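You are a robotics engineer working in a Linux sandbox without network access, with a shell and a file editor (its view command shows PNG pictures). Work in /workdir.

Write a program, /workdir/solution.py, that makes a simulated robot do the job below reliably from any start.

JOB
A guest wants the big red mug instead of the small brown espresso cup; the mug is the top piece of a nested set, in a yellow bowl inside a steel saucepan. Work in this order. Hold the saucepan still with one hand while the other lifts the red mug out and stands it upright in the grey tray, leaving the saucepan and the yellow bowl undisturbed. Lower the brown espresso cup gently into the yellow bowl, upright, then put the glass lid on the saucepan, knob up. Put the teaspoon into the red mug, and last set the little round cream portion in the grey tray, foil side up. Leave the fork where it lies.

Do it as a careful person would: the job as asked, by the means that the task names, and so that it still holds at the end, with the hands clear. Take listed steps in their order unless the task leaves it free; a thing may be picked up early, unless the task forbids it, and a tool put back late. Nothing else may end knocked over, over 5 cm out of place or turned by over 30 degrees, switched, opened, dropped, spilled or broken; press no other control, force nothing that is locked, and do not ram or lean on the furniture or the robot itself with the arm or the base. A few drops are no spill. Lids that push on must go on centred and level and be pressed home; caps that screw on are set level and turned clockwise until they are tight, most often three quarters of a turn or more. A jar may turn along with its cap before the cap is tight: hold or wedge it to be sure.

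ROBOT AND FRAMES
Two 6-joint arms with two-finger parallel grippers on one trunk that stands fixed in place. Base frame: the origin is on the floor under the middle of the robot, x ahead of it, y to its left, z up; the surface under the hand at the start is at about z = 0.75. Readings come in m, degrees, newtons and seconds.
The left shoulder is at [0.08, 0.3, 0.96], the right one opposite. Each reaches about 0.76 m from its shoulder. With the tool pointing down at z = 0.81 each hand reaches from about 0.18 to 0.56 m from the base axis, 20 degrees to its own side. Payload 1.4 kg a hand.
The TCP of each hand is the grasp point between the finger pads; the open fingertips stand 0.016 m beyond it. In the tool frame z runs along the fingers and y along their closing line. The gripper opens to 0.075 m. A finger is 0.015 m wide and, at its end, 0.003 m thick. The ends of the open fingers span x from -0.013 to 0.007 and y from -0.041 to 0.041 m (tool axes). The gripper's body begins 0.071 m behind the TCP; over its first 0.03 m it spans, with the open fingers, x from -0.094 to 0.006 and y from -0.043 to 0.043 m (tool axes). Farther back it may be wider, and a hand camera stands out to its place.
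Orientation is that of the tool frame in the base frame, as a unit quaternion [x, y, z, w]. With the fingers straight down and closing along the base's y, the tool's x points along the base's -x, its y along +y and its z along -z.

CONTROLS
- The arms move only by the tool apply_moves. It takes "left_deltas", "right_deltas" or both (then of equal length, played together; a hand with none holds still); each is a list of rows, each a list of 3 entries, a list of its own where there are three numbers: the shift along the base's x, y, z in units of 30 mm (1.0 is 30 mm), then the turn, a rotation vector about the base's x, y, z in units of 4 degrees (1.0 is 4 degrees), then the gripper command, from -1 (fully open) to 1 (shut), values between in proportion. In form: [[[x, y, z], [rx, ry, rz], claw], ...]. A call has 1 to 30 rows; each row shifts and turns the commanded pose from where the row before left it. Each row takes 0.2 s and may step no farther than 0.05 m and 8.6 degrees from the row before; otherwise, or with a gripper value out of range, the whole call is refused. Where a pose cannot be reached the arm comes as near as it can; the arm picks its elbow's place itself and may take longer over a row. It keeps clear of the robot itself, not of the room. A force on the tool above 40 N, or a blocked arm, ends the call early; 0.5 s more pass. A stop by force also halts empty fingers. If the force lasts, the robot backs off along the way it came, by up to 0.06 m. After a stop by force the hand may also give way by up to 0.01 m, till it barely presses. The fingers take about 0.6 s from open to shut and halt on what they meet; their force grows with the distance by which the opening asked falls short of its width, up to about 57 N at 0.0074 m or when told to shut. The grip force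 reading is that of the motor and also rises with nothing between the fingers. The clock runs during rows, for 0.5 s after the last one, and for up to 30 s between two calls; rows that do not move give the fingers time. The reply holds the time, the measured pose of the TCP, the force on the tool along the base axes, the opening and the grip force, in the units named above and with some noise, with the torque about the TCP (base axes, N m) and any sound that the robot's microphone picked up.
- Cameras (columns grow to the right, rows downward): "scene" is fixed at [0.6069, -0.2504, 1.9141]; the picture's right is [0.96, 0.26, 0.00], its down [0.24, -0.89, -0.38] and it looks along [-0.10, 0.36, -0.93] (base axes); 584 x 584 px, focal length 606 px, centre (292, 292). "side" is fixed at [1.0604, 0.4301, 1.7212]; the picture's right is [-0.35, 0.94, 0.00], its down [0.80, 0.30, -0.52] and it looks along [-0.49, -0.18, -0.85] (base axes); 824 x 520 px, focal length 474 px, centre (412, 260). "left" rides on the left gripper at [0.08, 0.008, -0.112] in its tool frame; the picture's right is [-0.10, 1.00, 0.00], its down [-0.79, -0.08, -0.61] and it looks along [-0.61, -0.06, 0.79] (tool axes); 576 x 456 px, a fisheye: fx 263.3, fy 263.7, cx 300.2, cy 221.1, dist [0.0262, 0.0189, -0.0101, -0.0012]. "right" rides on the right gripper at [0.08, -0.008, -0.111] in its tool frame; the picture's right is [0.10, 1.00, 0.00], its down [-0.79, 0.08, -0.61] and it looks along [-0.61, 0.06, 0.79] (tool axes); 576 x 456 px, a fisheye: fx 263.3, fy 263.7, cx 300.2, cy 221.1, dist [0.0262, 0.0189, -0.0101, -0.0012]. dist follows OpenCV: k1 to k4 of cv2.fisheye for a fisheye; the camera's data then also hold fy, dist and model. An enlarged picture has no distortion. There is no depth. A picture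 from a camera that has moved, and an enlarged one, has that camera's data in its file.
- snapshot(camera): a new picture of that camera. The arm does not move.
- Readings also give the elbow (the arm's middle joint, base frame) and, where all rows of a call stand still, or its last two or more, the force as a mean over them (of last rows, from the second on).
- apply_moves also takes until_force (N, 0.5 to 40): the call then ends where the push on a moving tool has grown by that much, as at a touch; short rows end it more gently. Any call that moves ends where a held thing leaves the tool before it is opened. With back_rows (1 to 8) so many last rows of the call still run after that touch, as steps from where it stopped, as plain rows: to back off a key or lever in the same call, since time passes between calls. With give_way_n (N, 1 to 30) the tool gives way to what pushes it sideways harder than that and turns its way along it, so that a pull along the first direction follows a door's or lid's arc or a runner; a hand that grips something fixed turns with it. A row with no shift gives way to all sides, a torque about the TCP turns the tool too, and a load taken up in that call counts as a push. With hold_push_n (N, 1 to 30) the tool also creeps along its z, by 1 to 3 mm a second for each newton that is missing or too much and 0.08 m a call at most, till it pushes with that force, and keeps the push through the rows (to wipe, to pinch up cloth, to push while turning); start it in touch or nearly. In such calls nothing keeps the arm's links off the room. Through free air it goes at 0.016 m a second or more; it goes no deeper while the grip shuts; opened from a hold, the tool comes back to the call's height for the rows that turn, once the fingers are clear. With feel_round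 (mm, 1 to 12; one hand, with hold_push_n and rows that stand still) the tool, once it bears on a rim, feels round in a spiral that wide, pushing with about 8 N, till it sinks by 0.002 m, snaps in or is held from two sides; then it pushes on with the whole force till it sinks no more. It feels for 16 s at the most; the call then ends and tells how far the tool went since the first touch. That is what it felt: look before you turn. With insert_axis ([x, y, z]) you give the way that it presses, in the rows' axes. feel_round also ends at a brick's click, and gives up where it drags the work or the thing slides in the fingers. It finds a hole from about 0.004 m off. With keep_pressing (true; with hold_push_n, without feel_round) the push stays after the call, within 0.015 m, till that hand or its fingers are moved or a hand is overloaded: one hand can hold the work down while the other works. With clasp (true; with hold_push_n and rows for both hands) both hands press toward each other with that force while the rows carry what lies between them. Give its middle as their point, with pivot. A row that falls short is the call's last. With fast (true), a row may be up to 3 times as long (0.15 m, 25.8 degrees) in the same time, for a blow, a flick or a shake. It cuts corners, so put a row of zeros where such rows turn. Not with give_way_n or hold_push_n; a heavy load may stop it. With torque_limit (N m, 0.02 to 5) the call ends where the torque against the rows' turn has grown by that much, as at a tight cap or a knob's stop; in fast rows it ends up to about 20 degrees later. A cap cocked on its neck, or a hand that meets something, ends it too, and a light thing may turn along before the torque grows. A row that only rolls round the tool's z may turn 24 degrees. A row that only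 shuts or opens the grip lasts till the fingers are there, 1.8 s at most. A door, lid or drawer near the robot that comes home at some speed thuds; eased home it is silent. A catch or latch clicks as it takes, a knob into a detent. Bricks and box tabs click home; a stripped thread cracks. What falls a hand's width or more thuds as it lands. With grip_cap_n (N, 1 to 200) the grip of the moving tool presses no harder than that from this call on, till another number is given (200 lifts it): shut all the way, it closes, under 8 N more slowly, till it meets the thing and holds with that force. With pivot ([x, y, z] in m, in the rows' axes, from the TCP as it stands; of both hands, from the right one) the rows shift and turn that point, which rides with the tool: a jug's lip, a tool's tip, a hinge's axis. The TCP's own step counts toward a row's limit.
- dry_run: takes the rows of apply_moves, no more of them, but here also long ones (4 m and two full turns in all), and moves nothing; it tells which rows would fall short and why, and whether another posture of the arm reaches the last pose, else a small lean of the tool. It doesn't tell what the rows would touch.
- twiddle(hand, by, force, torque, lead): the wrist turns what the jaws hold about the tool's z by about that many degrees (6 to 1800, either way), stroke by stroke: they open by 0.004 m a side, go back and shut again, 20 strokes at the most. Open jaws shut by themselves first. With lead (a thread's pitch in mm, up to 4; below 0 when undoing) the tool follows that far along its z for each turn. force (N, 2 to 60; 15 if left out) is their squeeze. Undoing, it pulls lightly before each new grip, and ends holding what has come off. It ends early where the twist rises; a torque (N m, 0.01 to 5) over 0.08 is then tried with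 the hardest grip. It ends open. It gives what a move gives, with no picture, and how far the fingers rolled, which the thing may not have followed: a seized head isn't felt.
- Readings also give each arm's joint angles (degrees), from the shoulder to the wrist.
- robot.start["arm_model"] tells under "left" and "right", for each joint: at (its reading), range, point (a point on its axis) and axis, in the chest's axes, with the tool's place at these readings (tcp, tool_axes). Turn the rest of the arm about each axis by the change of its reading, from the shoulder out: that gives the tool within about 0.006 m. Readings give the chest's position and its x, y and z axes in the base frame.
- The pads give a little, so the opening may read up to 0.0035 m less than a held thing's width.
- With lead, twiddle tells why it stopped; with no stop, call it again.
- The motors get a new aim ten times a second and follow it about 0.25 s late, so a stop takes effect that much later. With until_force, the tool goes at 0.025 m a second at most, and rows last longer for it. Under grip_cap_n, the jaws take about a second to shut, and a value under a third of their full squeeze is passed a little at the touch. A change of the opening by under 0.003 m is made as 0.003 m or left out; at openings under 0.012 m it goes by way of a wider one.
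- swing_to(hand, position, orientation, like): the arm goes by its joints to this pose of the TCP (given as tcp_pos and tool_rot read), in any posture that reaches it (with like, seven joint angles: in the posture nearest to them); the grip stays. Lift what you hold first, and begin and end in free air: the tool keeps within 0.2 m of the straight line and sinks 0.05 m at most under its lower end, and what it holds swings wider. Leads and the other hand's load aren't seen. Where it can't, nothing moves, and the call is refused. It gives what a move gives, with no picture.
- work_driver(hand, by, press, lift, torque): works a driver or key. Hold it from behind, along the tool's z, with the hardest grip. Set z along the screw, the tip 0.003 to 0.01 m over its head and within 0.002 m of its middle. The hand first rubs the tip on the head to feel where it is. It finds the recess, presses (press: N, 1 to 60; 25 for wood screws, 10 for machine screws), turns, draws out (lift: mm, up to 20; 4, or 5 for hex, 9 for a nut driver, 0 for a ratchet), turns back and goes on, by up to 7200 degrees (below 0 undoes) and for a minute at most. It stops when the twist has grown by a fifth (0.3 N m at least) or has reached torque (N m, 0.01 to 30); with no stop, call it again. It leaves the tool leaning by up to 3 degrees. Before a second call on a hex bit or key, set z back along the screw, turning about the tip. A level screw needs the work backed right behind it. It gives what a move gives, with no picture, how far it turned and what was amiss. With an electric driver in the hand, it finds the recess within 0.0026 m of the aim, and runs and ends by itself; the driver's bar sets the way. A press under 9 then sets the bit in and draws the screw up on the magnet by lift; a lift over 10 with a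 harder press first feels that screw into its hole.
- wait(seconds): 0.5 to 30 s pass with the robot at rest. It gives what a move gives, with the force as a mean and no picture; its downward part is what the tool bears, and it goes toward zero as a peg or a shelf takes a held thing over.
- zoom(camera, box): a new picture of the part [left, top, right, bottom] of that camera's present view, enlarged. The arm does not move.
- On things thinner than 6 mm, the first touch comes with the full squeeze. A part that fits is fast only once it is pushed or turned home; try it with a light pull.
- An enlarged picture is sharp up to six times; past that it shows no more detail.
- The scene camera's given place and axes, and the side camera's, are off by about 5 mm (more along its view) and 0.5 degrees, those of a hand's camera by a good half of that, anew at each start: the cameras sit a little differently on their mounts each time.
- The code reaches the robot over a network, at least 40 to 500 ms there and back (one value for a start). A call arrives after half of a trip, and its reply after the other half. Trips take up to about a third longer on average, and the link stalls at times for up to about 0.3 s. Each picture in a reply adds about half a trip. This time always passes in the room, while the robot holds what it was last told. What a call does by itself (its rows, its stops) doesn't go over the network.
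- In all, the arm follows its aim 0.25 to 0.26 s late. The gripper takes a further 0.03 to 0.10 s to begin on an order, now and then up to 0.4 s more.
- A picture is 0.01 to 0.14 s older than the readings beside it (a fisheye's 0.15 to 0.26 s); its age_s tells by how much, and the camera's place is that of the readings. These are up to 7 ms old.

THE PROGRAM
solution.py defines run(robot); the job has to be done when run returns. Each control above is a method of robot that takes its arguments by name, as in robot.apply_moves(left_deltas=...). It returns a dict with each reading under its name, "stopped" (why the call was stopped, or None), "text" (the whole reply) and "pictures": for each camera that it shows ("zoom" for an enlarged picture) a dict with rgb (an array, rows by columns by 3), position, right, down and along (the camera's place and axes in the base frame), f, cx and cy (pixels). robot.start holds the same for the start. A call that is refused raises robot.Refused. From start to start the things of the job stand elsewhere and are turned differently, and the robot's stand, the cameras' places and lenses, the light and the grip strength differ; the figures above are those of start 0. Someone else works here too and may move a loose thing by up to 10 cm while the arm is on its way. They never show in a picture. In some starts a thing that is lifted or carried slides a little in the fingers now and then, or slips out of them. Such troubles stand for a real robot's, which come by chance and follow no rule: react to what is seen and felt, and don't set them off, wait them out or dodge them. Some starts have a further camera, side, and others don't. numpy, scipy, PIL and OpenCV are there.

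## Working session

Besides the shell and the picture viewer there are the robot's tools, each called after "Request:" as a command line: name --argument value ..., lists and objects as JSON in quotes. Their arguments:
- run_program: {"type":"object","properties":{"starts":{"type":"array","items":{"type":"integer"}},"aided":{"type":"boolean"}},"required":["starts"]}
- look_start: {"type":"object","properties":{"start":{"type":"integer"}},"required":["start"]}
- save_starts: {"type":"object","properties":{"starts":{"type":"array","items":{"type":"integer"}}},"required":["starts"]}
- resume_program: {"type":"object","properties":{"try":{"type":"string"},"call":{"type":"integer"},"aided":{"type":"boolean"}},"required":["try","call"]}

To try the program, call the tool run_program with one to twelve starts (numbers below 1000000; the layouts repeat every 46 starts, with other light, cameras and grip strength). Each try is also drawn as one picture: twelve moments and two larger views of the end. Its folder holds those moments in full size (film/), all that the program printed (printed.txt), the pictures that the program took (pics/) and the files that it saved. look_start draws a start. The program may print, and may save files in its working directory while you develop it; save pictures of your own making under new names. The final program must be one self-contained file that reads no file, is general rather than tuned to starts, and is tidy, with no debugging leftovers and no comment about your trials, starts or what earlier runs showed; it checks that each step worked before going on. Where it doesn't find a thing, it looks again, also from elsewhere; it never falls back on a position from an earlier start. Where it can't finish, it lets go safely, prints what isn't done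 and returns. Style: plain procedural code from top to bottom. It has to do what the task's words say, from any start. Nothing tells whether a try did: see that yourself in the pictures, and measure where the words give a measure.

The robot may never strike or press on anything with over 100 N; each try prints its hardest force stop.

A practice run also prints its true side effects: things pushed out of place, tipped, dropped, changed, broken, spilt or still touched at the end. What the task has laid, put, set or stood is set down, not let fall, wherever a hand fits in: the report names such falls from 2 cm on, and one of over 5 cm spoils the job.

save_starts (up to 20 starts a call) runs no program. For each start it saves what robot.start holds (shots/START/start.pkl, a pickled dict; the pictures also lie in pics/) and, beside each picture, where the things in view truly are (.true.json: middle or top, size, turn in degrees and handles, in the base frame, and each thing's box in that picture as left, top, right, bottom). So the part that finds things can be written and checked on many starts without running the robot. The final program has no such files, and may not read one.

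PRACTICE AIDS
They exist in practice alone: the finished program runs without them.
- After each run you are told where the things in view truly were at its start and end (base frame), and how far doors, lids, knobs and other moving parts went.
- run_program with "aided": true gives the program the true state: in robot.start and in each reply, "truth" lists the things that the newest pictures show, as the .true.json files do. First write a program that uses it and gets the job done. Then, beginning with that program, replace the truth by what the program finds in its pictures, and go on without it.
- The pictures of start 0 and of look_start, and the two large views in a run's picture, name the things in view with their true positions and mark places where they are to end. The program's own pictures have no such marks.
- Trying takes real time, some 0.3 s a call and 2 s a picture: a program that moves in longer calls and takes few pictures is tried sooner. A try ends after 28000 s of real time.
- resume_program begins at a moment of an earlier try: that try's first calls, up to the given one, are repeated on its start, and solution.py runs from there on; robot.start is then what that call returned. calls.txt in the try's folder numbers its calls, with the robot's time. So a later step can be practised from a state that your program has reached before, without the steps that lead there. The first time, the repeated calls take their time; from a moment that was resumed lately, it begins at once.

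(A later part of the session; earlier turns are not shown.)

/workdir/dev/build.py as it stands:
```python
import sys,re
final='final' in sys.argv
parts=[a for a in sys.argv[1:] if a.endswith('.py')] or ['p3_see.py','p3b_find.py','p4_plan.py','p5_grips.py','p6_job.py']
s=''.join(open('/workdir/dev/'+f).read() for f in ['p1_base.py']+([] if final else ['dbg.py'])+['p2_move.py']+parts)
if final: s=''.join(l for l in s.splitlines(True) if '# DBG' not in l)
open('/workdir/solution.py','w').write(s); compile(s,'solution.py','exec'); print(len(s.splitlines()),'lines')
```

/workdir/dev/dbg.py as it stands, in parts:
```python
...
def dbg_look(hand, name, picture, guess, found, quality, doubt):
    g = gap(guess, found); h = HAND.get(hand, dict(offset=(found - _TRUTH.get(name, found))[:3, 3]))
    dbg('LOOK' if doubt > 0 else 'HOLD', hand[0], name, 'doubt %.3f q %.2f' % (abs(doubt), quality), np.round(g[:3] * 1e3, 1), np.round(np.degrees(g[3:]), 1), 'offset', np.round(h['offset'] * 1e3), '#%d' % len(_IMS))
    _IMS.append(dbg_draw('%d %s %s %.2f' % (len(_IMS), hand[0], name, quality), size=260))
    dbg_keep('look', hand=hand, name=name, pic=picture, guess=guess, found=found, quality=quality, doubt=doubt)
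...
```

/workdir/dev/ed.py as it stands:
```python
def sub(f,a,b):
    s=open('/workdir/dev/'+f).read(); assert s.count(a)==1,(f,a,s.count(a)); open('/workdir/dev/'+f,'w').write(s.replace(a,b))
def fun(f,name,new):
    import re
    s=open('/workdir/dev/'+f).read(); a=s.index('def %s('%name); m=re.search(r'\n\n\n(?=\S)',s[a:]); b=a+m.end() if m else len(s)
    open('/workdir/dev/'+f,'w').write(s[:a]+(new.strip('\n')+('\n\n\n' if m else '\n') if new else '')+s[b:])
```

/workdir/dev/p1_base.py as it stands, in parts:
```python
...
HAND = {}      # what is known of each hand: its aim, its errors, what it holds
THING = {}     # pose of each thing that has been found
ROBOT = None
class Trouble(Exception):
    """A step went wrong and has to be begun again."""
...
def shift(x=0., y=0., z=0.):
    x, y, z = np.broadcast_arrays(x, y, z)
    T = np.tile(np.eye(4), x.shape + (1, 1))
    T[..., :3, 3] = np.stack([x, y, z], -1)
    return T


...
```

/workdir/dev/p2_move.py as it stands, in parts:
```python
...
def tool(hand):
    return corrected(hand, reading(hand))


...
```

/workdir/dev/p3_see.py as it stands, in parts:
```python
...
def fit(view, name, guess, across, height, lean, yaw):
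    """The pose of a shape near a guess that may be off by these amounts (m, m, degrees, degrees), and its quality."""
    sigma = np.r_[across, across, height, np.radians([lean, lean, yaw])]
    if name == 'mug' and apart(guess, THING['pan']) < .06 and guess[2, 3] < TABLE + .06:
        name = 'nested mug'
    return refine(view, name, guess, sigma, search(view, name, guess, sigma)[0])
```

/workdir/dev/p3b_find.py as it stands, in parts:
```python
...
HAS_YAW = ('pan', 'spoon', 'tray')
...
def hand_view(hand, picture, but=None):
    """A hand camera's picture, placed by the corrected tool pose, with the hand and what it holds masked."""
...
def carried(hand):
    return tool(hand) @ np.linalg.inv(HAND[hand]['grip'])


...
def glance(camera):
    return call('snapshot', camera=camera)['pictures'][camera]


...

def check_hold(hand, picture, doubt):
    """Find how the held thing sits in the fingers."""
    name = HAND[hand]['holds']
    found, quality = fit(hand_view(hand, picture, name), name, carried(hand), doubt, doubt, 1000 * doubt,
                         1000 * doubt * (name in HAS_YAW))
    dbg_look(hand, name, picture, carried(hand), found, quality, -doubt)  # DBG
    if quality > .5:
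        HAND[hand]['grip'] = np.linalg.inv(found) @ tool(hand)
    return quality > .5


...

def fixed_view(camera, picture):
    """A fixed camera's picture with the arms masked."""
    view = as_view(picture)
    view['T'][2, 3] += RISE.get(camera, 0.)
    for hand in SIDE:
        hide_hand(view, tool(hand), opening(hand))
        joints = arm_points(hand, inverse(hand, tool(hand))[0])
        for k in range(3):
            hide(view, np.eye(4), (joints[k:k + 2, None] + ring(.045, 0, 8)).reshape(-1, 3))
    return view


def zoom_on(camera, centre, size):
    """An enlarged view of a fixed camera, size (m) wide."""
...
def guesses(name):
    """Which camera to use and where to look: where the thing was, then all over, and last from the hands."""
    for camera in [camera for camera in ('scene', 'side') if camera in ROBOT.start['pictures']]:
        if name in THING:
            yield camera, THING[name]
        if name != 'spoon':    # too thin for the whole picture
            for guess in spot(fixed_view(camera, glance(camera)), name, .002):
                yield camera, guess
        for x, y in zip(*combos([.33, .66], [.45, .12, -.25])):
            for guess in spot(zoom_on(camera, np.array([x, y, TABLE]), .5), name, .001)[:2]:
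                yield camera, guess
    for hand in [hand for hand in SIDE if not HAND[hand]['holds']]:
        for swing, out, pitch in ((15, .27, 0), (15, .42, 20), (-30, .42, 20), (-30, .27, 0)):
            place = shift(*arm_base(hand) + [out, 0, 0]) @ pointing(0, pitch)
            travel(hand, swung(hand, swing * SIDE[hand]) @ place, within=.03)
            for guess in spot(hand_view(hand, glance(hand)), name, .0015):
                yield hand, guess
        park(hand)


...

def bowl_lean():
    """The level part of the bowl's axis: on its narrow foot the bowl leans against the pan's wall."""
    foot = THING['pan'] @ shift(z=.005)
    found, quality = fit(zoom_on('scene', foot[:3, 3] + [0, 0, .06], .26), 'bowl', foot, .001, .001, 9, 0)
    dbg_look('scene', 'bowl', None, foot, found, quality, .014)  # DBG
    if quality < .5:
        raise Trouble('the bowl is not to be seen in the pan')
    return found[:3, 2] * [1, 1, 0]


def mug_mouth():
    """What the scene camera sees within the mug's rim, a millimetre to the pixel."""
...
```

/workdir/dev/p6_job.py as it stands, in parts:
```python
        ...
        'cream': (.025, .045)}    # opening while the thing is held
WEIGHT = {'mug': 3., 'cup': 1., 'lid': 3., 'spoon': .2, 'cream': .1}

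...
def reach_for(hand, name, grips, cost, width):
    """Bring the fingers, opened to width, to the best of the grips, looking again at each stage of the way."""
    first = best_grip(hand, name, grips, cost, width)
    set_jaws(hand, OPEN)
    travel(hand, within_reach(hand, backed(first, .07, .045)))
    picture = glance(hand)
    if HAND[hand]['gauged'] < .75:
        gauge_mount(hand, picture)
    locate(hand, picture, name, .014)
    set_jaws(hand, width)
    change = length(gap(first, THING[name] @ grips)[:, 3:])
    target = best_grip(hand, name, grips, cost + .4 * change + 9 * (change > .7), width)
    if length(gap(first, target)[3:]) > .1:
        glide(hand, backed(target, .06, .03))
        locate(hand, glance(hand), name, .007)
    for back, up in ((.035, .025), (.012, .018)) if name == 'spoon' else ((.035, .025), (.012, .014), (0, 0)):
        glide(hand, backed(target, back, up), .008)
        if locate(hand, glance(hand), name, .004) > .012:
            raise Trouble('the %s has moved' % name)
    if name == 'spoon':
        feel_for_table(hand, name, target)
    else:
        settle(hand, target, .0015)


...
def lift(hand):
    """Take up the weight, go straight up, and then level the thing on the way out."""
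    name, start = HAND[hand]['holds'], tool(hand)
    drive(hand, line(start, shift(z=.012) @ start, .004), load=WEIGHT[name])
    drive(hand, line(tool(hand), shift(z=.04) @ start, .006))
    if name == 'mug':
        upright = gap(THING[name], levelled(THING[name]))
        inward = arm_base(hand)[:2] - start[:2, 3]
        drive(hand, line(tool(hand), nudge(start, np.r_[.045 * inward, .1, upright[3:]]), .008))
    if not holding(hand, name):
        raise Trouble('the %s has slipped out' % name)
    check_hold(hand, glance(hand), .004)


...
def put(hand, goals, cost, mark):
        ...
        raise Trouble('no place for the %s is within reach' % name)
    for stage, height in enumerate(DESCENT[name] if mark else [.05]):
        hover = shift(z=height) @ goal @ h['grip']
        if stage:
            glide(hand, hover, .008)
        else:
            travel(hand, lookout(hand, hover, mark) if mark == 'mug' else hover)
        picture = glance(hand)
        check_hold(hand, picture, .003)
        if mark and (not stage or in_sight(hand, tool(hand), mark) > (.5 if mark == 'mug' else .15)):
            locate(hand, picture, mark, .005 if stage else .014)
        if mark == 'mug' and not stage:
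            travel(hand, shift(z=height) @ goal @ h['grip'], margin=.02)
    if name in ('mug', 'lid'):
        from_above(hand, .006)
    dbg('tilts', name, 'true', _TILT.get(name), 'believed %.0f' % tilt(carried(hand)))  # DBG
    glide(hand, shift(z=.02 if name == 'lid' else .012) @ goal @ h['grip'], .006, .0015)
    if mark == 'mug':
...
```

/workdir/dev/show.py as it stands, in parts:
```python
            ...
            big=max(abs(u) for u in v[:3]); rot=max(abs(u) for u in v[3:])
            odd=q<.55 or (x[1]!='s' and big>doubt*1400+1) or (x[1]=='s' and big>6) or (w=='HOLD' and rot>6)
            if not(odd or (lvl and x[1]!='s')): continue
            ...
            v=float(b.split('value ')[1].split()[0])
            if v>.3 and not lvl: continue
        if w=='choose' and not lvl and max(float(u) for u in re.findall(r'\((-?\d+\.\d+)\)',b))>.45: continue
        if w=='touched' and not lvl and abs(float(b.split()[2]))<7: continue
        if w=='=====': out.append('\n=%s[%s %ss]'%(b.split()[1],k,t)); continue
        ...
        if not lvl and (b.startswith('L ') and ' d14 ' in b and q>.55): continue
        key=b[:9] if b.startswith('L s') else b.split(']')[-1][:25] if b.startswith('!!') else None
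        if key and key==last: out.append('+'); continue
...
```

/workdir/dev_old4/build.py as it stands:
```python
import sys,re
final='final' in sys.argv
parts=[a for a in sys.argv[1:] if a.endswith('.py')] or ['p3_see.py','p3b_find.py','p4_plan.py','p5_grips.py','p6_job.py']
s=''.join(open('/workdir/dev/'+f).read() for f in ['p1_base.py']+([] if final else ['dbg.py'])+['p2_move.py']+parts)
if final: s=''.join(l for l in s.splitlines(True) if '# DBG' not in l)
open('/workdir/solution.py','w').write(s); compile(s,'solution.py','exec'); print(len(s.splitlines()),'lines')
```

View /tmp/a.jpg

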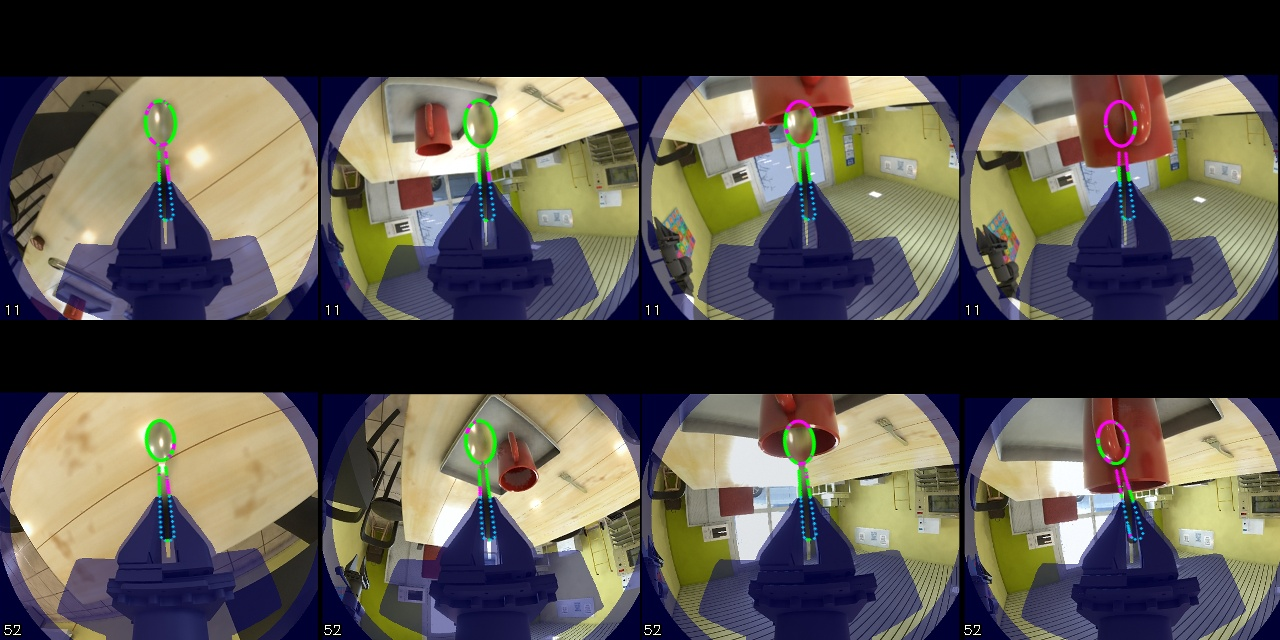

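```bash
cd /workdir; for s in 15 52; do awk '/put lid/{p=1} /lid off/{if(p){print; exit}} p' runs/026_start$s/dbg.txt | cut -c1-175 | sed 's/  */ /g'; echo; done
```

```text
[142 253s] put lid value 0.97 [0.563 0.128 0.837] [-17. 28. 98. -5. 9. 5.]
[142 253s] travel left height 0.926 0.947 space 0.045 22
[144 263s] drive l 38 at [0.563 0.13 0.951] miss [-0.7 -0.9 -3.9] [-0.2 -0.3 0.2] bias [ 2. -0. 7.] elb 97 F [4.0, -0.6, -4.3] 
[145 264s] drive l 2 at [0.563 0.13 0.948] miss [-0.6 -0.9 -0.7] [-0.1 0.2 -0.2] bias [ 1. -1. 3.] elb 98 F [0.8, -0.2, 1.2] 
[146 264s] HOLD l lid doubt 0.003 q 0.77 [-0.8 -0.6 0.2] [-0.2 -0.1 0. ] offset [ 16. -3. -11.] #55
[146 264s] LOOK l pan doubt 0.014 q 0.85 [ 9.7 -6.4 -9.7] [-0. -0.1 -0.1] offset [ 16. -3. -11.] #56
[147 267s] drive l 8 at [0.56 0.13 0.92] miss [ 2.5 -0.5 1.7] [-0.3 -0.4 -0. ] bias [ 0. -2. 2.] elb 99 F [-1.3, 0.6, -0.9] 
[148 268s] drive l 2 at [0.561 0.128 0.921] miss [1.5 0.9 0.8] [ 0.1 -0.1 0.2] bias [ 3. -2. 4.] elb 99 F [-5.2, 0.8, -3.3] 
[149 268s] HOLD l lid doubt 0.003 q 0.82 [ 0.4 0.9 -0.2] [ 0.2 -0. -0. ] offset [ 7. 3. -1.] #57
[149 268s] LOOK l pan doubt 0.005 q 0.95 [-0. -0.5 2.8] [ 0.2 -0.3 -0.1] offset [ 7. 3. -1.] #58
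[150 268s] LOOK l lid doubt 0.006 q 0.96 [ 4.5 -2.3 0. ] [-0.6 -0.4 0. ] offset [ 8. 4. -4.] #59
[150 268s] tilts lid true 0 believed 0
[151 272s] drive l 4 at [0.565 0.129 0.91 ] miss [-2.6 -0.7 -3.4] [ 0.2 0.4 -0.3] bias [ 4. -1. 5.] elb 102 F [0.7, 0.9, -1.3] 
[152 273s] drive l 3 at [0.562 0.128 0.906] miss [0.6 0.9 0.7] [0.1 0. 0.4] bias [ 2. -2. 1.] elb 102 F [-0.8, 0.2, -0.7] 
[153 275s] drive l 8 at [0.565 0.127 0.897] miss [ -2.8 1.4 -10.4] [ 0.3 1.1 -0.1] bias [ 2. -1. 2.] elb 103 F [-2.2, 1.3, 2.7] contact
[154 276s] drive l 1 at [0.567 0.127 0.896] miss [ -4.8 1.8 -13.4] [0.6 1.8 0.2] bias [ 2. -1. 2.] elb 103 F [-2.3, 0.0, 2.4] contact
[154 276s] touched early 9.4 [-2.3, 0.0, 2.4]
[155 276s] LOOK l lid doubt 0.003 q 0.95 [ 3.3 -3.2 0. ] [-1. -0.3 -0. ] offset [ 12. 2. -13.] #60
[155 276s] lid off [ 9.7 -5.6 0. ]

[172 318s] put lid value 0.98 [0.542 0.126 0.837] [-18. 23. 106. -12. 6. 4.]
[172 318s] travel left height 0.929 0.951 space 0.046 22
[174 328s] drive l 40 at [0.541 0.126 0.959] miss [-2. 1.4 -7. ] [-0.3 0.6 0.1] bias [ 2. -0. 11.] elb 99 F [5.6, -0.9, -2.6] 
[175 330s] drive l 3 at [0.538 0.127 0.952] miss [ 0.6 -0.1 -0.7] [0.4 0.1 0.1] bias [0. 1. 4.] elb 100 F [-4.4, -0.2, -2.6] 
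[176 330s] HOLD l lid doubt 0.003 q 0.80 [-0.2 0.6 0.6] [-0. 0.1 -0. ] offset [-10. -2. -13.] #65
[176 330s] LOOK l pan doubt 0.014 q 0.86 [ 4.8 -3.6 -9.4] [ 0.5 0.2 -0.1] offset [-10. -2. -13.] #66
[177 334s] drive l 8 at [0.539 0.128 0.925] miss [ 0.5 -1. 0.7] [-0.4 -0.1 -0.4] bias [1. 1. 3.] elb 102 F [-1.4, 0.8, -1.4] 
[178 334s] HOLD l lid doubt 0.003 q 0.81 [-0. 0.1 -0.1] [ 0.1 -0. 0. ] offset [-15. 4. -3.] #67
[178 334s] LOOK l pan doubt 0.005 q 0.99 [0.1 0.6 2.1] [-0.1 -0.2 -0.1] offset [-15. 4. -3.] #68
[179 334s] LOOK l lid doubt 0.006 q 0.90 [ 6.3 -0.3 0. ] [-0.4 0.1 -0. ] offset [-15. 3. -5.] #69
[179 334s] tilts lid true 1 believed 1
[180 338s] drive l 5 at [0.54 0.126 0.913] miss [-0.5 0.7 -1.9] [0.2 0.1 0.4] bias [ 1. -0. 4.] elb 105 F [1.1, -0.4, -0.5] 
[181 339s] drive l 2 at [0.539 0.128 0.911] miss [-0.1 -1. 0.4] [-0.1 0.2 -0.2] bias [1. 1. 2.] elb 105 F [1.4, -0.5, -0.7] 
[182 341s] drive l 8 at [0.544 0.125 0.902] miss [ -4.5 1.5 -10.9] [ 0.7 1.8 -0.1] bias [ 1. -0. 2.] elb 106 F [-0.7, 1.6, 3.7] contact
[183 342s] drive l 1 at [0.545 0.126 0.902] miss [ -5.5 1.1 -14.8] [ 0.7 2.1 -0.1] bias [ 1. -0. 2.] elb 106 F [-1.7, 1.9, 2.3] contact
[183 342s] touched early 10.8 [-1.7, 1.9, 2.3]
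[184 342s] LOOK l lid doubt 0.003 q 0.91 [ 1.9 -4.3 0. ] [-0.3 0.1 -0. ] offset [ -8. 3. -16.] #70
[184 342s] lid off [ 9.4 -6.1 0. ]
```

```bash
cd /workdir; cat > /tmp/e7.py <<'EOF'
exec(open('/workdir/dev/ed.py').read())
fun('p3b_find.py','check_hold','''
def check_hold(hand, picture):
    """Find how the held thing sits in the fingers: as before, or else after a slide."""
    name, guess = HAND[hand]['holds'], carried(hand)
    view, best = hand_view(hand, picture, name), .5
    for doubt in (.0035, .01):
        found, quality = fit(view, name, guess, doubt, doubt, 1000 * doubt, 1000 * doubt * (name in HAS_YAW))
        dbg_look(hand, name, picture, guess, found, quality, -doubt)  # DBG
        if quality > best:
            HAND[hand]['grip'] = np.linalg.inv(found) @ tool(hand)
        if quality > .7:
            return
        best = max(quality + .05, .6)
''')
sub('p6_job.py',"check_hold(hand, glance(hand), .004)","check_hold(hand, glance(hand))")
sub('p6_job.py',"        check_hold(hand, picture, .003)\n","        if mark != 'mug' or height > .05:    # lower down, the mug hides the spoon\n            check_hold(hand, picture)\n")
sub('p6_job.py',"""    for back, up in ((.035, .025), (.012, .018)) if name == 'spoon' else ((.035, .025), (.012, .014), (0, 0)):
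        glide""","""    for back, up in APPROACH.get(name, [(.035, .025), (.012, .014), (0, 0)]):
        glide""")
sub('p6_job.py',"WEIGHT = {","APPROACH = {'mug': [(.035, .025), (.012, .014)], 'spoon': [(.035, .025), (.012, .018)]}    # back and up, at each look\nWEIGHT = {")
fun('p3b_find.py','bowl_lean','''
def bowl_lean():
    """The level part of the bowl's axis: on its narrow foot the bowl leans against the pan's wall."""
    foot = THING['pan'] @ shift(z=.005)
    for camera in fixed_cameras():
        found, quality = fit(zoom_on(camera, foot[:3, 3] + [0, 0, .06], .26), 'bowl', foot, .001, .001, 10, 0)
        dbg_look(camera, 'bowl', None, foot, found, quality, .014)  # DBG
        if quality > .3:
            return found[:3, 2] * [1, 1, 0]
    raise Trouble('the bowl is not to be seen in the pan')
''')
sub('p3b_find.py',"    for camera in [camera for camera in ('scene', 'side') if camera in ROBOT.start['pictures']]:","    for camera in fixed_cameras():")
sub('p3b_find.py','def fixed_view(camera, picture):','''def fixed_cameras():
    return [camera for camera in ('scene', 'side') if camera in ROBOT.start['pictures']]


def fixed_view(camera, picture):''')
sub('show.py',"x[1]!='s' and big","x[1] not in 'sS' and big")
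sub('show.py',"(x[1]=='s' and big>6)","(x[1] in 'sS' and big>16)")
sub('show.py',"abs(float(b.split()[2]))<7: continue","(abs(float(b.split()[2]))<7 or -18<float(b.split()[2])<-10): continue\n        if w=='tilts' and not lvl and abs(float(b.split()[3].replace('None','0'))-float(b.split()[5]))<5: continue\n        if w=='mouth' and float(b.split()[1])>.2: continue\n        if w=='lid' and b.startswith('lid off') and max(abs(float(u)) for u in re.findall(r'-?\\d+\\.\\d*',b))<3: continue")
sub('show.py',"if v>.3 and not lvl","if v>-.15 and not lvl")
sub('show.py',"b.startswith('L s')","b.upper().startswith('L S')")
sub('show.py',"re.findall(r'\\((-?\\d+\\.\\d+)\\)',b))>.45","re.findall(r'\\((-?\\d+\\.\\d+)\\)',b))>0")
EOF
python3 /tmp/e7.py; python3 dev/build.py; python3 dev/show.py runs/026_start9
```

```text
1510 lines
## 026_start9

=mug[19 16s] H r mug d3 q.87 6,-0,-3/-2,-1,-0 #18;  mug [.441 -.274 .754] y141 t0 | bowl [.549 .134 .753] y171 t22; 
=cup[93 179s]  cup [.541 .154 .761] y48 t9; 
=lid[138 270s] !![157] row 6 (left hand): held thing left tool; L S lid d8 q.09 48,2,-145/-0,6,0 #57;  lid [.734 .358 .75] y79 t0; 
=lid[173 336s]  lid [.551 .129 .838] y48 t1; 
=spoon[215 423s] H l spoon d3 q.37 -1,1,4/2,2,0 #87;  spoon [.451 -.285 .814] y115 t71; 
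=cream[267 526s]  cream [.369 -.355 .753] y106 t0; END 612
```

Request:
run_program --starts '[23,24,27,29,30,31,32,34,35,37,38,39]' --aided true

```text
start 23: the program ran to its end; ended at 603 s after 297 calls; force stops 0; side effects: none; picture: runs/027_start23/film.png
truly, at the start (base frame, m): saucepan middle [0.467, 0.13, 0.799], turned 180.0 degrees; red mug middle [0.526, 0.13, 0.823], turned -180.0 degrees; spoon tray middle [0.466, -0.259, 0.764], turned 177.0 degrees; yellow bowl middle [0.544, 0.13, 0.785], turned -180.0 degrees; espresso cup middle [0.533, 0.347, 0.78], turned -160.0 degrees; saucepan lid middle [0.804, 0.329, 0.779], turned 95.0 degrees; teaspoon middle [0.356, 0.303, 0.755], turned -59.0 degrees; cream portion middle [0.289, -0.031, 0.759], turned -161.0 degrees; fork middle [0.75, -0.15, 0.756], turned -180.0 degrees
truly, at the end (base frame, m): saucepan middle [0.468, 0.131, 0.799], turned 180.0 degrees; red mug middle [0.476, -0.221, 0.802], turned 139.0 degrees; spoon tray middle [0.466, -0.259, 0.764], turned 177.0 degrees; yellow bowl middle [0.546, 0.131, 0.785], turned -175.0 degrees; espresso cup middle [0.528, 0.138, 0.796], turned 148.0 degrees; saucepan lid middle [0.552, 0.13, 0.865], turned 65.0 degrees; teaspoon middle [0.501, -0.248, 0.82], turned 107.0 degrees; cream portion middle [0.432, -0.327, 0.763], turned 30.0 degrees

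start 24: the program ran to its end; ended at 652 s after 380 calls; force stops 0; side effects: none; picture: runs/027_start24/film.png
truly, at the start (base frame, m): saucepan middle [0.467, 0.13, 0.799], turned 180.0 degrees; red mug middle [0.526, 0.13, 0.823], turned -180.0 degrees; spoon tray middle [0.436, -0.255, 0.764], turned -20.0 degrees; yellow bowl middle [0.544, 0.13, 0.785], turned -180.0 degrees; espresso cup middle [0.443, 0.366, 0.78], turned 155.0 degrees; saucepan lid middle [0.673, 0.36, 0.779], turned -96.0 degrees; teaspoon middle [0.309, 0.441, 0.755], turned 7.0 degrees; cream portion middle [0.384, -0.006, 0.759], turned 166.0 degrees; fork middle [0.75, -0.15, 0.756], turned -180.0 degrees
truly, at the end (base frame, m): saucepan middle [0.468, 0.131, 0.799], turned 179.0 degrees; red mug middle [0.453, -0.224, 0.802], turned 139.0 degrees; spoon tray middle [0.436, -0.255, 0.764], turned -20.0 degrees; yellow bowl middle [0.546, 0.133, 0.785], turned -176.0 degrees; espresso cup middle [0.531, 0.145, 0.795], turned 142.0 degrees; saucepan lid middle [0.552, 0.13, 0.865], turned -126.0 degrees; teaspoon middle [0.47, -0.241, 0.812], turned 151.0 degrees; cream portion middle [0.398, -0.28, 0.763], turned 134.0 degrees
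Trouble: the left hand does not see the lid where it was
Trouble: stopped in row 8 (left hand): the held thing left the tool; the commanded pose is now the measured one
Trouble: stopped in row 5 (left hand): the held thing left the tool; the commanded pose is now the measured one

start 27: the program ran to its end; ended at 543 s after 290 calls; force stops 0; side effects: none; picture: runs/027_start27/film.png
truly, at the start (base frame, m): saucepan middle [0.467, 0.18, 0.799], turned 180.0 degrees; red mug middle [0.526, 0.18, 0.823], turned -180.0 degrees; spoon tray middle [0.454, -0.211, 0.764], turned 101.0 degrees; yellow bowl middle [0.544, 0.18, 0.785], turned -180.0 degrees; espresso cup middle [0.547, 0.402, 0.78], turned 59.0 degrees; saucepan lid middle [0.785, 0.345, 0.779], turned -61.0 degrees; teaspoon middle [0.44, 0.374, 0.755], turned 87.0 degrees; cream portion middle [0.25, -0.056, 0.759], turned 74.0 degrees; fork middle [0.75, -0.1, 0.756], turned -180.0 degrees
truly, at the end (base frame, m): saucepan middle [0.468, 0.179, 0.799], turned 179.0 degrees; red mug middle [0.448, -0.179, 0.802], turned 146.0 degrees; spoon tray middle [0.454, -0.211, 0.764], turned 101.0 degrees; yellow bowl middle [0.548, 0.182, 0.785], turned -179.0 degrees; espresso cup middle [0.534, 0.202, 0.795], turned 109.0 degrees; saucepan lid middle [0.552, 0.178, 0.866], turned -91.0 degrees; teaspoon middle [0.472, -0.203, 0.816], turned 142.0 degrees; cream portion middle [0.431, -0.272, 0.763], turned -65.0 degrees
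Trouble: the mug has moved

start 29: the program ran to its end; ended at 576 s after 315 calls; force stops 0; side effects: none; picture: runs/027_start29/film.png
truly, at the start (base frame, m): saucepan middle [0.467, 0.13, 0.799], turned 180.0 degrees; red mug middle [0.526, 0.13, 0.823], turned -180.0 degrees; spoon tray middle [0.429, -0.274, 0.764], turned 73.0 degrees; yellow bowl middle [0.544, 0.13, 0.785], turned -180.0 degrees; espresso cup middle [0.523, 0.364, 0.78], turned -71.0 degrees; saucepan lid middle [0.781, 0.354, 0.779], turned 128.0 degrees; teaspoon middle [0.322, 0.395, 0.755], turned -58.0 degrees; cream portion middle [0.265, -0.099, 0.759], turned 149.0 degrees; fork middle [0.75, -0.15, 0.756], turned -180.0 degrees
truly, at the end (base frame, m): saucepan middle [0.467, 0.13, 0.799], turned 179.0 degrees; red mug middle [0.433, -0.238, 0.802], turned 121.0 degrees; spoon tray middle [0.429, -0.274, 0.764], turned 73.0 degrees; yellow bowl middle [0.548, 0.133, 0.785], turned 177.0 degrees; espresso cup middle [0.535, 0.143, 0.796], turned 156.0 degrees; saucepan lid middle [0.551, 0.129, 0.865], turned 97.0 degrees; teaspoon middle [0.449, -0.271, 0.817], turned 112.0 degrees; cream portion middle [0.487, -0.321, 0.763], turned 44.0 degrees
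Trouble: the right hand does not see the cream where it was

start 30: the program ran to its end; ended at 495 s after 267 calls; force stops 0; side effects: none; picture: runs/027_start30/film.png
truly, at the start (base frame, m): saucepan middle [0.467, 0.18, 0.799], turned 180.0 degrees; red mug middle [0.526, 0.18, 0.823], turned -180.0 degrees; spoon tray middle [0.507, -0.212, 0.764], turned 19.0 degrees; yellow bowl middle [0.544, 0.18, 0.785], turned -180.0 degrees; espresso cup middle [0.522, 0.336, 0.78], turned 126.0 degrees; saucepan lid middle [0.754, 0.41, 0.779], turned -155.0 degrees; teaspoon middle [0.358, 0.424, 0.755], turned 169.0 degrees; cream portion middle [0.285, -0.005, 0.759], turned -169.0 degrees; fork middle [0.75, -0.1, 0.756], turned -180.0 degrees
truly, at the end (base frame, m): saucepan middle [0.467, 0.181, 0.799], turned 179.0 degrees; red mug middle [0.494, -0.178, 0.802], turned 142.0 degrees; spoon tray middle [0.507, -0.212, 0.764], turned 19.0 degrees; yellow bowl middle [0.545, 0.181, 0.784], turned -178.0 degrees; espresso cup middle [0.512, 0.183, 0.793], turned -169.0 degrees; saucepan lid middle [0.552, 0.181, 0.866], turned 165.0 degrees; teaspoon middle [0.519, -0.199, 0.818], turned 130.0 degrees; cream portion middle [0.505, -0.288, 0.763], turned 75.0 degrees

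start 31: the program ran to its end; ended at 649 s after 352 calls; force stops 0; side effects: none; picture: runs/027_start31/film.png
truly, at the start (base frame, m): saucepan middle [0.467, 0.13, 0.799], turned 180.0 degrees; red mug middle [0.526, 0.13, 0.823], turned -180.0 degrees; spoon tray middle [0.459, -0.146, 0.764], turned -90.0 degrees; yellow bowl middle [0.544, 0.13, 0.785], turned -180.0 degrees; espresso cup middle [0.575, 0.285, 0.78], turned 68.0 degrees; saucepan lid middle [0.787, 0.3, 0.779], turned -158.0 degrees; teaspoon middle [0.304, 0.376, 0.755], turned 136.0 degrees; cream portion middle [0.305, -0.094, 0.759], turned 8.0 degrees; fork middle [0.75, -0.15, 0.756], turned -180.0 degrees
truly, at the end (base frame, m): saucepan middle [0.466, 0.13, 0.799], turned 180.0 degrees; red mug middle [0.451, -0.114, 0.802], turned 127.0 degrees; spoon tray middle [0.461, -0.15, 0.764], turned -89.0 degrees; yellow bowl middle [0.547, 0.133, 0.785], turned 171.0 degrees; espresso cup middle [0.536, 0.151, 0.794], turned 116.0 degrees; saucepan lid middle [0.551, 0.13, 0.866], turned -175.0 degrees; teaspoon middle [0.475, -0.14, 0.817], turned 139.0 degrees; cream portion middle [0.391, -0.178, 0.763], turned -34.0 degrees
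Trouble: the left hand does not get where it is sent
Trouble: the left hand does not get where it is sent

start 32: the program ran to its end; ended at 624 s after 317 calls; force stops 0; side effects: none; picture: runs/027_start32/film.png
truly, at the start (base frame, m): saucepan middle [0.417, 0.18, 0.799], turned 180.0 degrees; red mug middle [0.476, 0.18, 0.823], turned -180.0 degrees; spoon tray middle [0.41, -0.203, 0.764], turned 59.0 degrees; yellow bowl middle [0.494, 0.18, 0.785], turned -180.0 degrees; espresso cup middle [0.45, 0.421, 0.78], turned 170.0 degrees; saucepan lid middle [0.762, 0.426, 0.779], turned -71.0 degrees; teaspoon middle [0.235, 0.378, 0.755], turned 81.0 degrees; cream portion middle [0.38, 0.019, 0.759], turned 36.0 degrees; fork middle [0.7, -0.1, 0.756], turned -180.0 degrees
truly, at the end (base frame, m): saucepan middle [0.421, 0.179, 0.799], turned 180.0 degrees; red mug middle [0.41, -0.172, 0.802], turned 125.0 degrees; spoon tray middle [0.41, -0.203, 0.764], turned 59.0 degrees; yellow bowl middle [0.499, 0.182, 0.785], turned -175.0 degrees; espresso cup middle [0.479, 0.194, 0.795], turned 152.0 degrees; saucepan lid middle [0.503, 0.179, 0.866], turned -111.0 degrees; teaspoon middle [0.436, -0.199, 0.819], turned 131.0 degrees; cream portion middle [0.374, -0.262, 0.763], turned 34.0 degrees

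start 34: the program ran to its end; ended at 535 s after 243 calls; force stops 0; side effects: none; picture: runs/027_start34/film.png
truly, at the start (base frame, m): saucepan middle [0.467, 0.13, 0.799], turned 180.0 degrees; red mug middle [0.526, 0.13, 0.823], turned -180.0 degrees; spoon tray middle [0.501, -0.226, 0.764], turned 83.0 degrees; yellow bowl middle [0.544, 0.13, 0.785], turned -180.0 degrees; espresso cup middle [0.573, 0.456, 0.78], turned -12.0 degrees; saucepan lid middle [0.792, 0.352, 0.779], turned -34.0 degrees; teaspoon middle [0.29, 0.363, 0.755], turned 94.0 degrees; cream portion middle [0.346, -0.011, 0.759], turned -118.0 degrees; fork middle [0.75, -0.15, 0.756], turned -180.0 degrees
truly, at the end (base frame, m): saucepan middle [0.468, 0.131, 0.799], turned -179.0 degrees; red mug middle [0.458, -0.173, 0.802], turned 145.0 degrees; spoon tray middle [0.501, -0.226, 0.764], turned 83.0 degrees; yellow bowl middle [0.551, 0.133, 0.784], turned -164.0 degrees; espresso cup middle [0.576, 0.156, 0.791], turned 19.0 degrees; saucepan lid middle [0.818, 0.351, 0.779], turned -31.0 degrees; teaspoon middle [0.29, 0.363, 0.755], turned 94.0 degrees; cream portion middle [0.346, -0.011, 0.759], turned -118.0 degrees
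Trouble: stopped in row 9 (right hand): the held thing left the tool; the commanded pose is now the measured one
Trouble: the lid is not between the fingers
Trouble: the left hand has no way to the lid
Trouble: the left hand has no way to the lid
Trouble: the left hand has no way to the lid
Not done: put the lid on the saucepan
Not done: put the teaspoon into the mug
Not done: set the cream portion in the tray

start 35: the program ran to its end; ended at 557 s after 299 calls; force stops 0; side effects: none; picture: runs/027_start35/film.png
truly, at the start (base frame, m): saucepan middle [0.417, 0.18, 0.799], turned 180.0 degrees; red mug middle [0.476, 0.18, 0.823], turned -180.0 degrees; spoon tray middle [0.448, -0.064, 0.764], turned 3.0 degrees; yellow bowl middle [0.494, 0.18, 0.785], turned -180.0 degrees; espresso cup middle [0.433, 0.384, 0.78], turned -154.0 degrees; saucepan lid middle [0.717, 0.377, 0.779], turned 12.0 degrees; teaspoon middle [0.316, 0.458, 0.755], turned 110.0 degrees; cream portion middle [0.266, -0.02, 0.759], turned -40.0 degrees; fork middle [0.7, -0.1, 0.756], turned -180.0 degrees
truly, at the end (base frame, m): saucepan middle [0.417, 0.18, 0.799], turned 180.0 degrees; red mug middle [0.452, -0.049, 0.802], turned 149.0 degrees; spoon tray middle [0.448, -0.064, 0.764], turned 3.0 degrees; yellow bowl middle [0.495, 0.183, 0.785], turned -174.0 degrees; espresso cup middle [0.478, 0.193, 0.795], turned 153.0 degrees; saucepan lid middle [0.501, 0.18, 0.865], turned -8.0 degrees; teaspoon middle [0.476, -0.068, 0.818], turned 126.0 degrees; cream portion middle [0.395, -0.138, 0.763], turned -158.0 degrees
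Trouble: stopped in row 5 (left hand): the held thing left the tool; the commanded pose is now the measured one

start 37: the program ran to its end; ended at 473 s after 279 calls; force stops 0; side effects: none; picture: runs/027_start37/film.png
truly, at the start (base frame, m): saucepan middle [0.467, 0.13, 0.799], turned 180.0 degrees; red mug middle [0.526, 0.13, 0.823], turned -180.0 degrees; spoon tray middle [0.498, -0.225, 0.764], turned -79.0 degrees; yellow bowl middle [0.544, 0.13, 0.785], turned -180.0 degrees; espresso cup middle [0.587, 0.371, 0.78], turned -83.0 degrees; saucepan lid middle [0.773, 0.389, 0.779], turned 8.0 degrees; teaspoon middle [0.337, 0.429, 0.755], turned -37.0 degrees; cream portion middle [0.307, -0.12, 0.759], turned -91.0 degrees; fork middle [0.75, -0.15, 0.756], turned -180.0 degrees
truly, at the end (base frame, m): saucepan middle [0.468, 0.128, 0.799], turned -180.0 degrees; red mug middle [0.481, -0.195, 0.802], turned 161.0 degrees; spoon tray middle [0.498, -0.225, 0.764], turned -78.0 degrees; yellow bowl middle [0.547, 0.131, 0.785], turned -172.0 degrees; espresso cup middle [0.524, 0.138, 0.794], turned -179.0 degrees; saucepan lid middle [0.55, 0.128, 0.865], turned -22.0 degrees; teaspoon middle [0.516, -0.215, 0.82], turned 140.0 degrees; cream portion middle [0.445, -0.294, 0.763], turned -170.0 degrees

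start 38: the program ran to its end; ended at 653 s after 305 calls; force stops 0; side effects: none; picture: runs/027_start38/film.png
truly, at the start (base frame, m): saucepan middle [0.467, 0.13, 0.799], turned 180.0 degrees; red mug middle [0.526, 0.13, 0.823], turned -180.0 degrees; spoon tray middle [0.481, -0.233, 0.764], turned -121.0 degrees; yellow bowl middle [0.544, 0.13, 0.785], turned -180.0 degrees; espresso cup middle [0.464, 0.433, 0.78], turned -152.0 degrees; saucepan lid middle [0.765, 0.378, 0.779], turned -21.0 degrees; teaspoon middle [0.271, 0.344, 0.755], turned 137.0 degrees; cream portion middle [0.255, -0.014, 0.759], turned -77.0 degrees; fork middle [0.75, -0.15, 0.756], turned -180.0 degrees
truly, at the end (base frame, m): saucepan middle [0.47, 0.128, 0.799], turned -180.0 degrees; red mug middle [0.478, -0.189, 0.802], turned 123.0 degrees; spoon tray middle [0.483, -0.232, 0.764], turned -121.0 degrees; yellow bowl middle [0.548, 0.131, 0.785], turned -175.0 degrees; espresso cup middle [0.532, 0.142, 0.795], turned 147.0 degrees; saucepan lid middle [0.552, 0.128, 0.866], turned -51.0 degrees; teaspoon middle [0.487, -0.211, 0.812], turned 116.0 degrees; cream portion middle [0.426, -0.27, 0.763], turned -112.0 degrees
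Trouble: the right hand does not get where it is sent
Trouble: the right hand does not see the tray where it was

start 39: the program ran to its end; ended at 571 s after 321 calls; force stops 0; side effects: none; picture: runs/027_start39/film.png
truly, at the start (base frame, m): saucepan middle [0.467, 0.13, 0.799], turned 180.0 degrees; red mug middle [0.526, 0.13, 0.823], turned -180.0 degrees; spoon tray middle [0.374, -0.226, 0.764], turned -55.0 degrees; yellow bowl middle [0.544, 0.13, 0.785], turned -180.0 degrees; espresso cup middle [0.492, 0.348, 0.78], turned -156.0 degrees; saucepan lid middle [0.714, 0.355, 0.779], turned 163.0 degrees; teaspoon middle [0.303, 0.337, 0.755], turned 40.0 degrees; cream portion middle [0.265, -0.003, 0.759], turned -54.0 degrees; fork middle [0.75, -0.15, 0.756], turned -180.0 degrees
truly, at the end (base frame, m): saucepan middle [0.467, 0.131, 0.799], turned 179.0 degrees; red mug middle [0.376, -0.198, 0.802], turned -173.0 degrees; spoon tray middle [0.374, -0.226, 0.764], turned -55.0 degrees; yellow bowl middle [0.546, 0.133, 0.785], turned -174.0 degrees; espresso cup middle [0.525, 0.146, 0.794], turned 153.0 degrees; saucepan lid middle [0.55, 0.131, 0.865], turned 132.0 degrees; teaspoon middle [0.402, -0.209, 0.817], turned 126.0 degrees; cream portion middle [0.338, -0.289, 0.763], turned -110.0 degrees
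```

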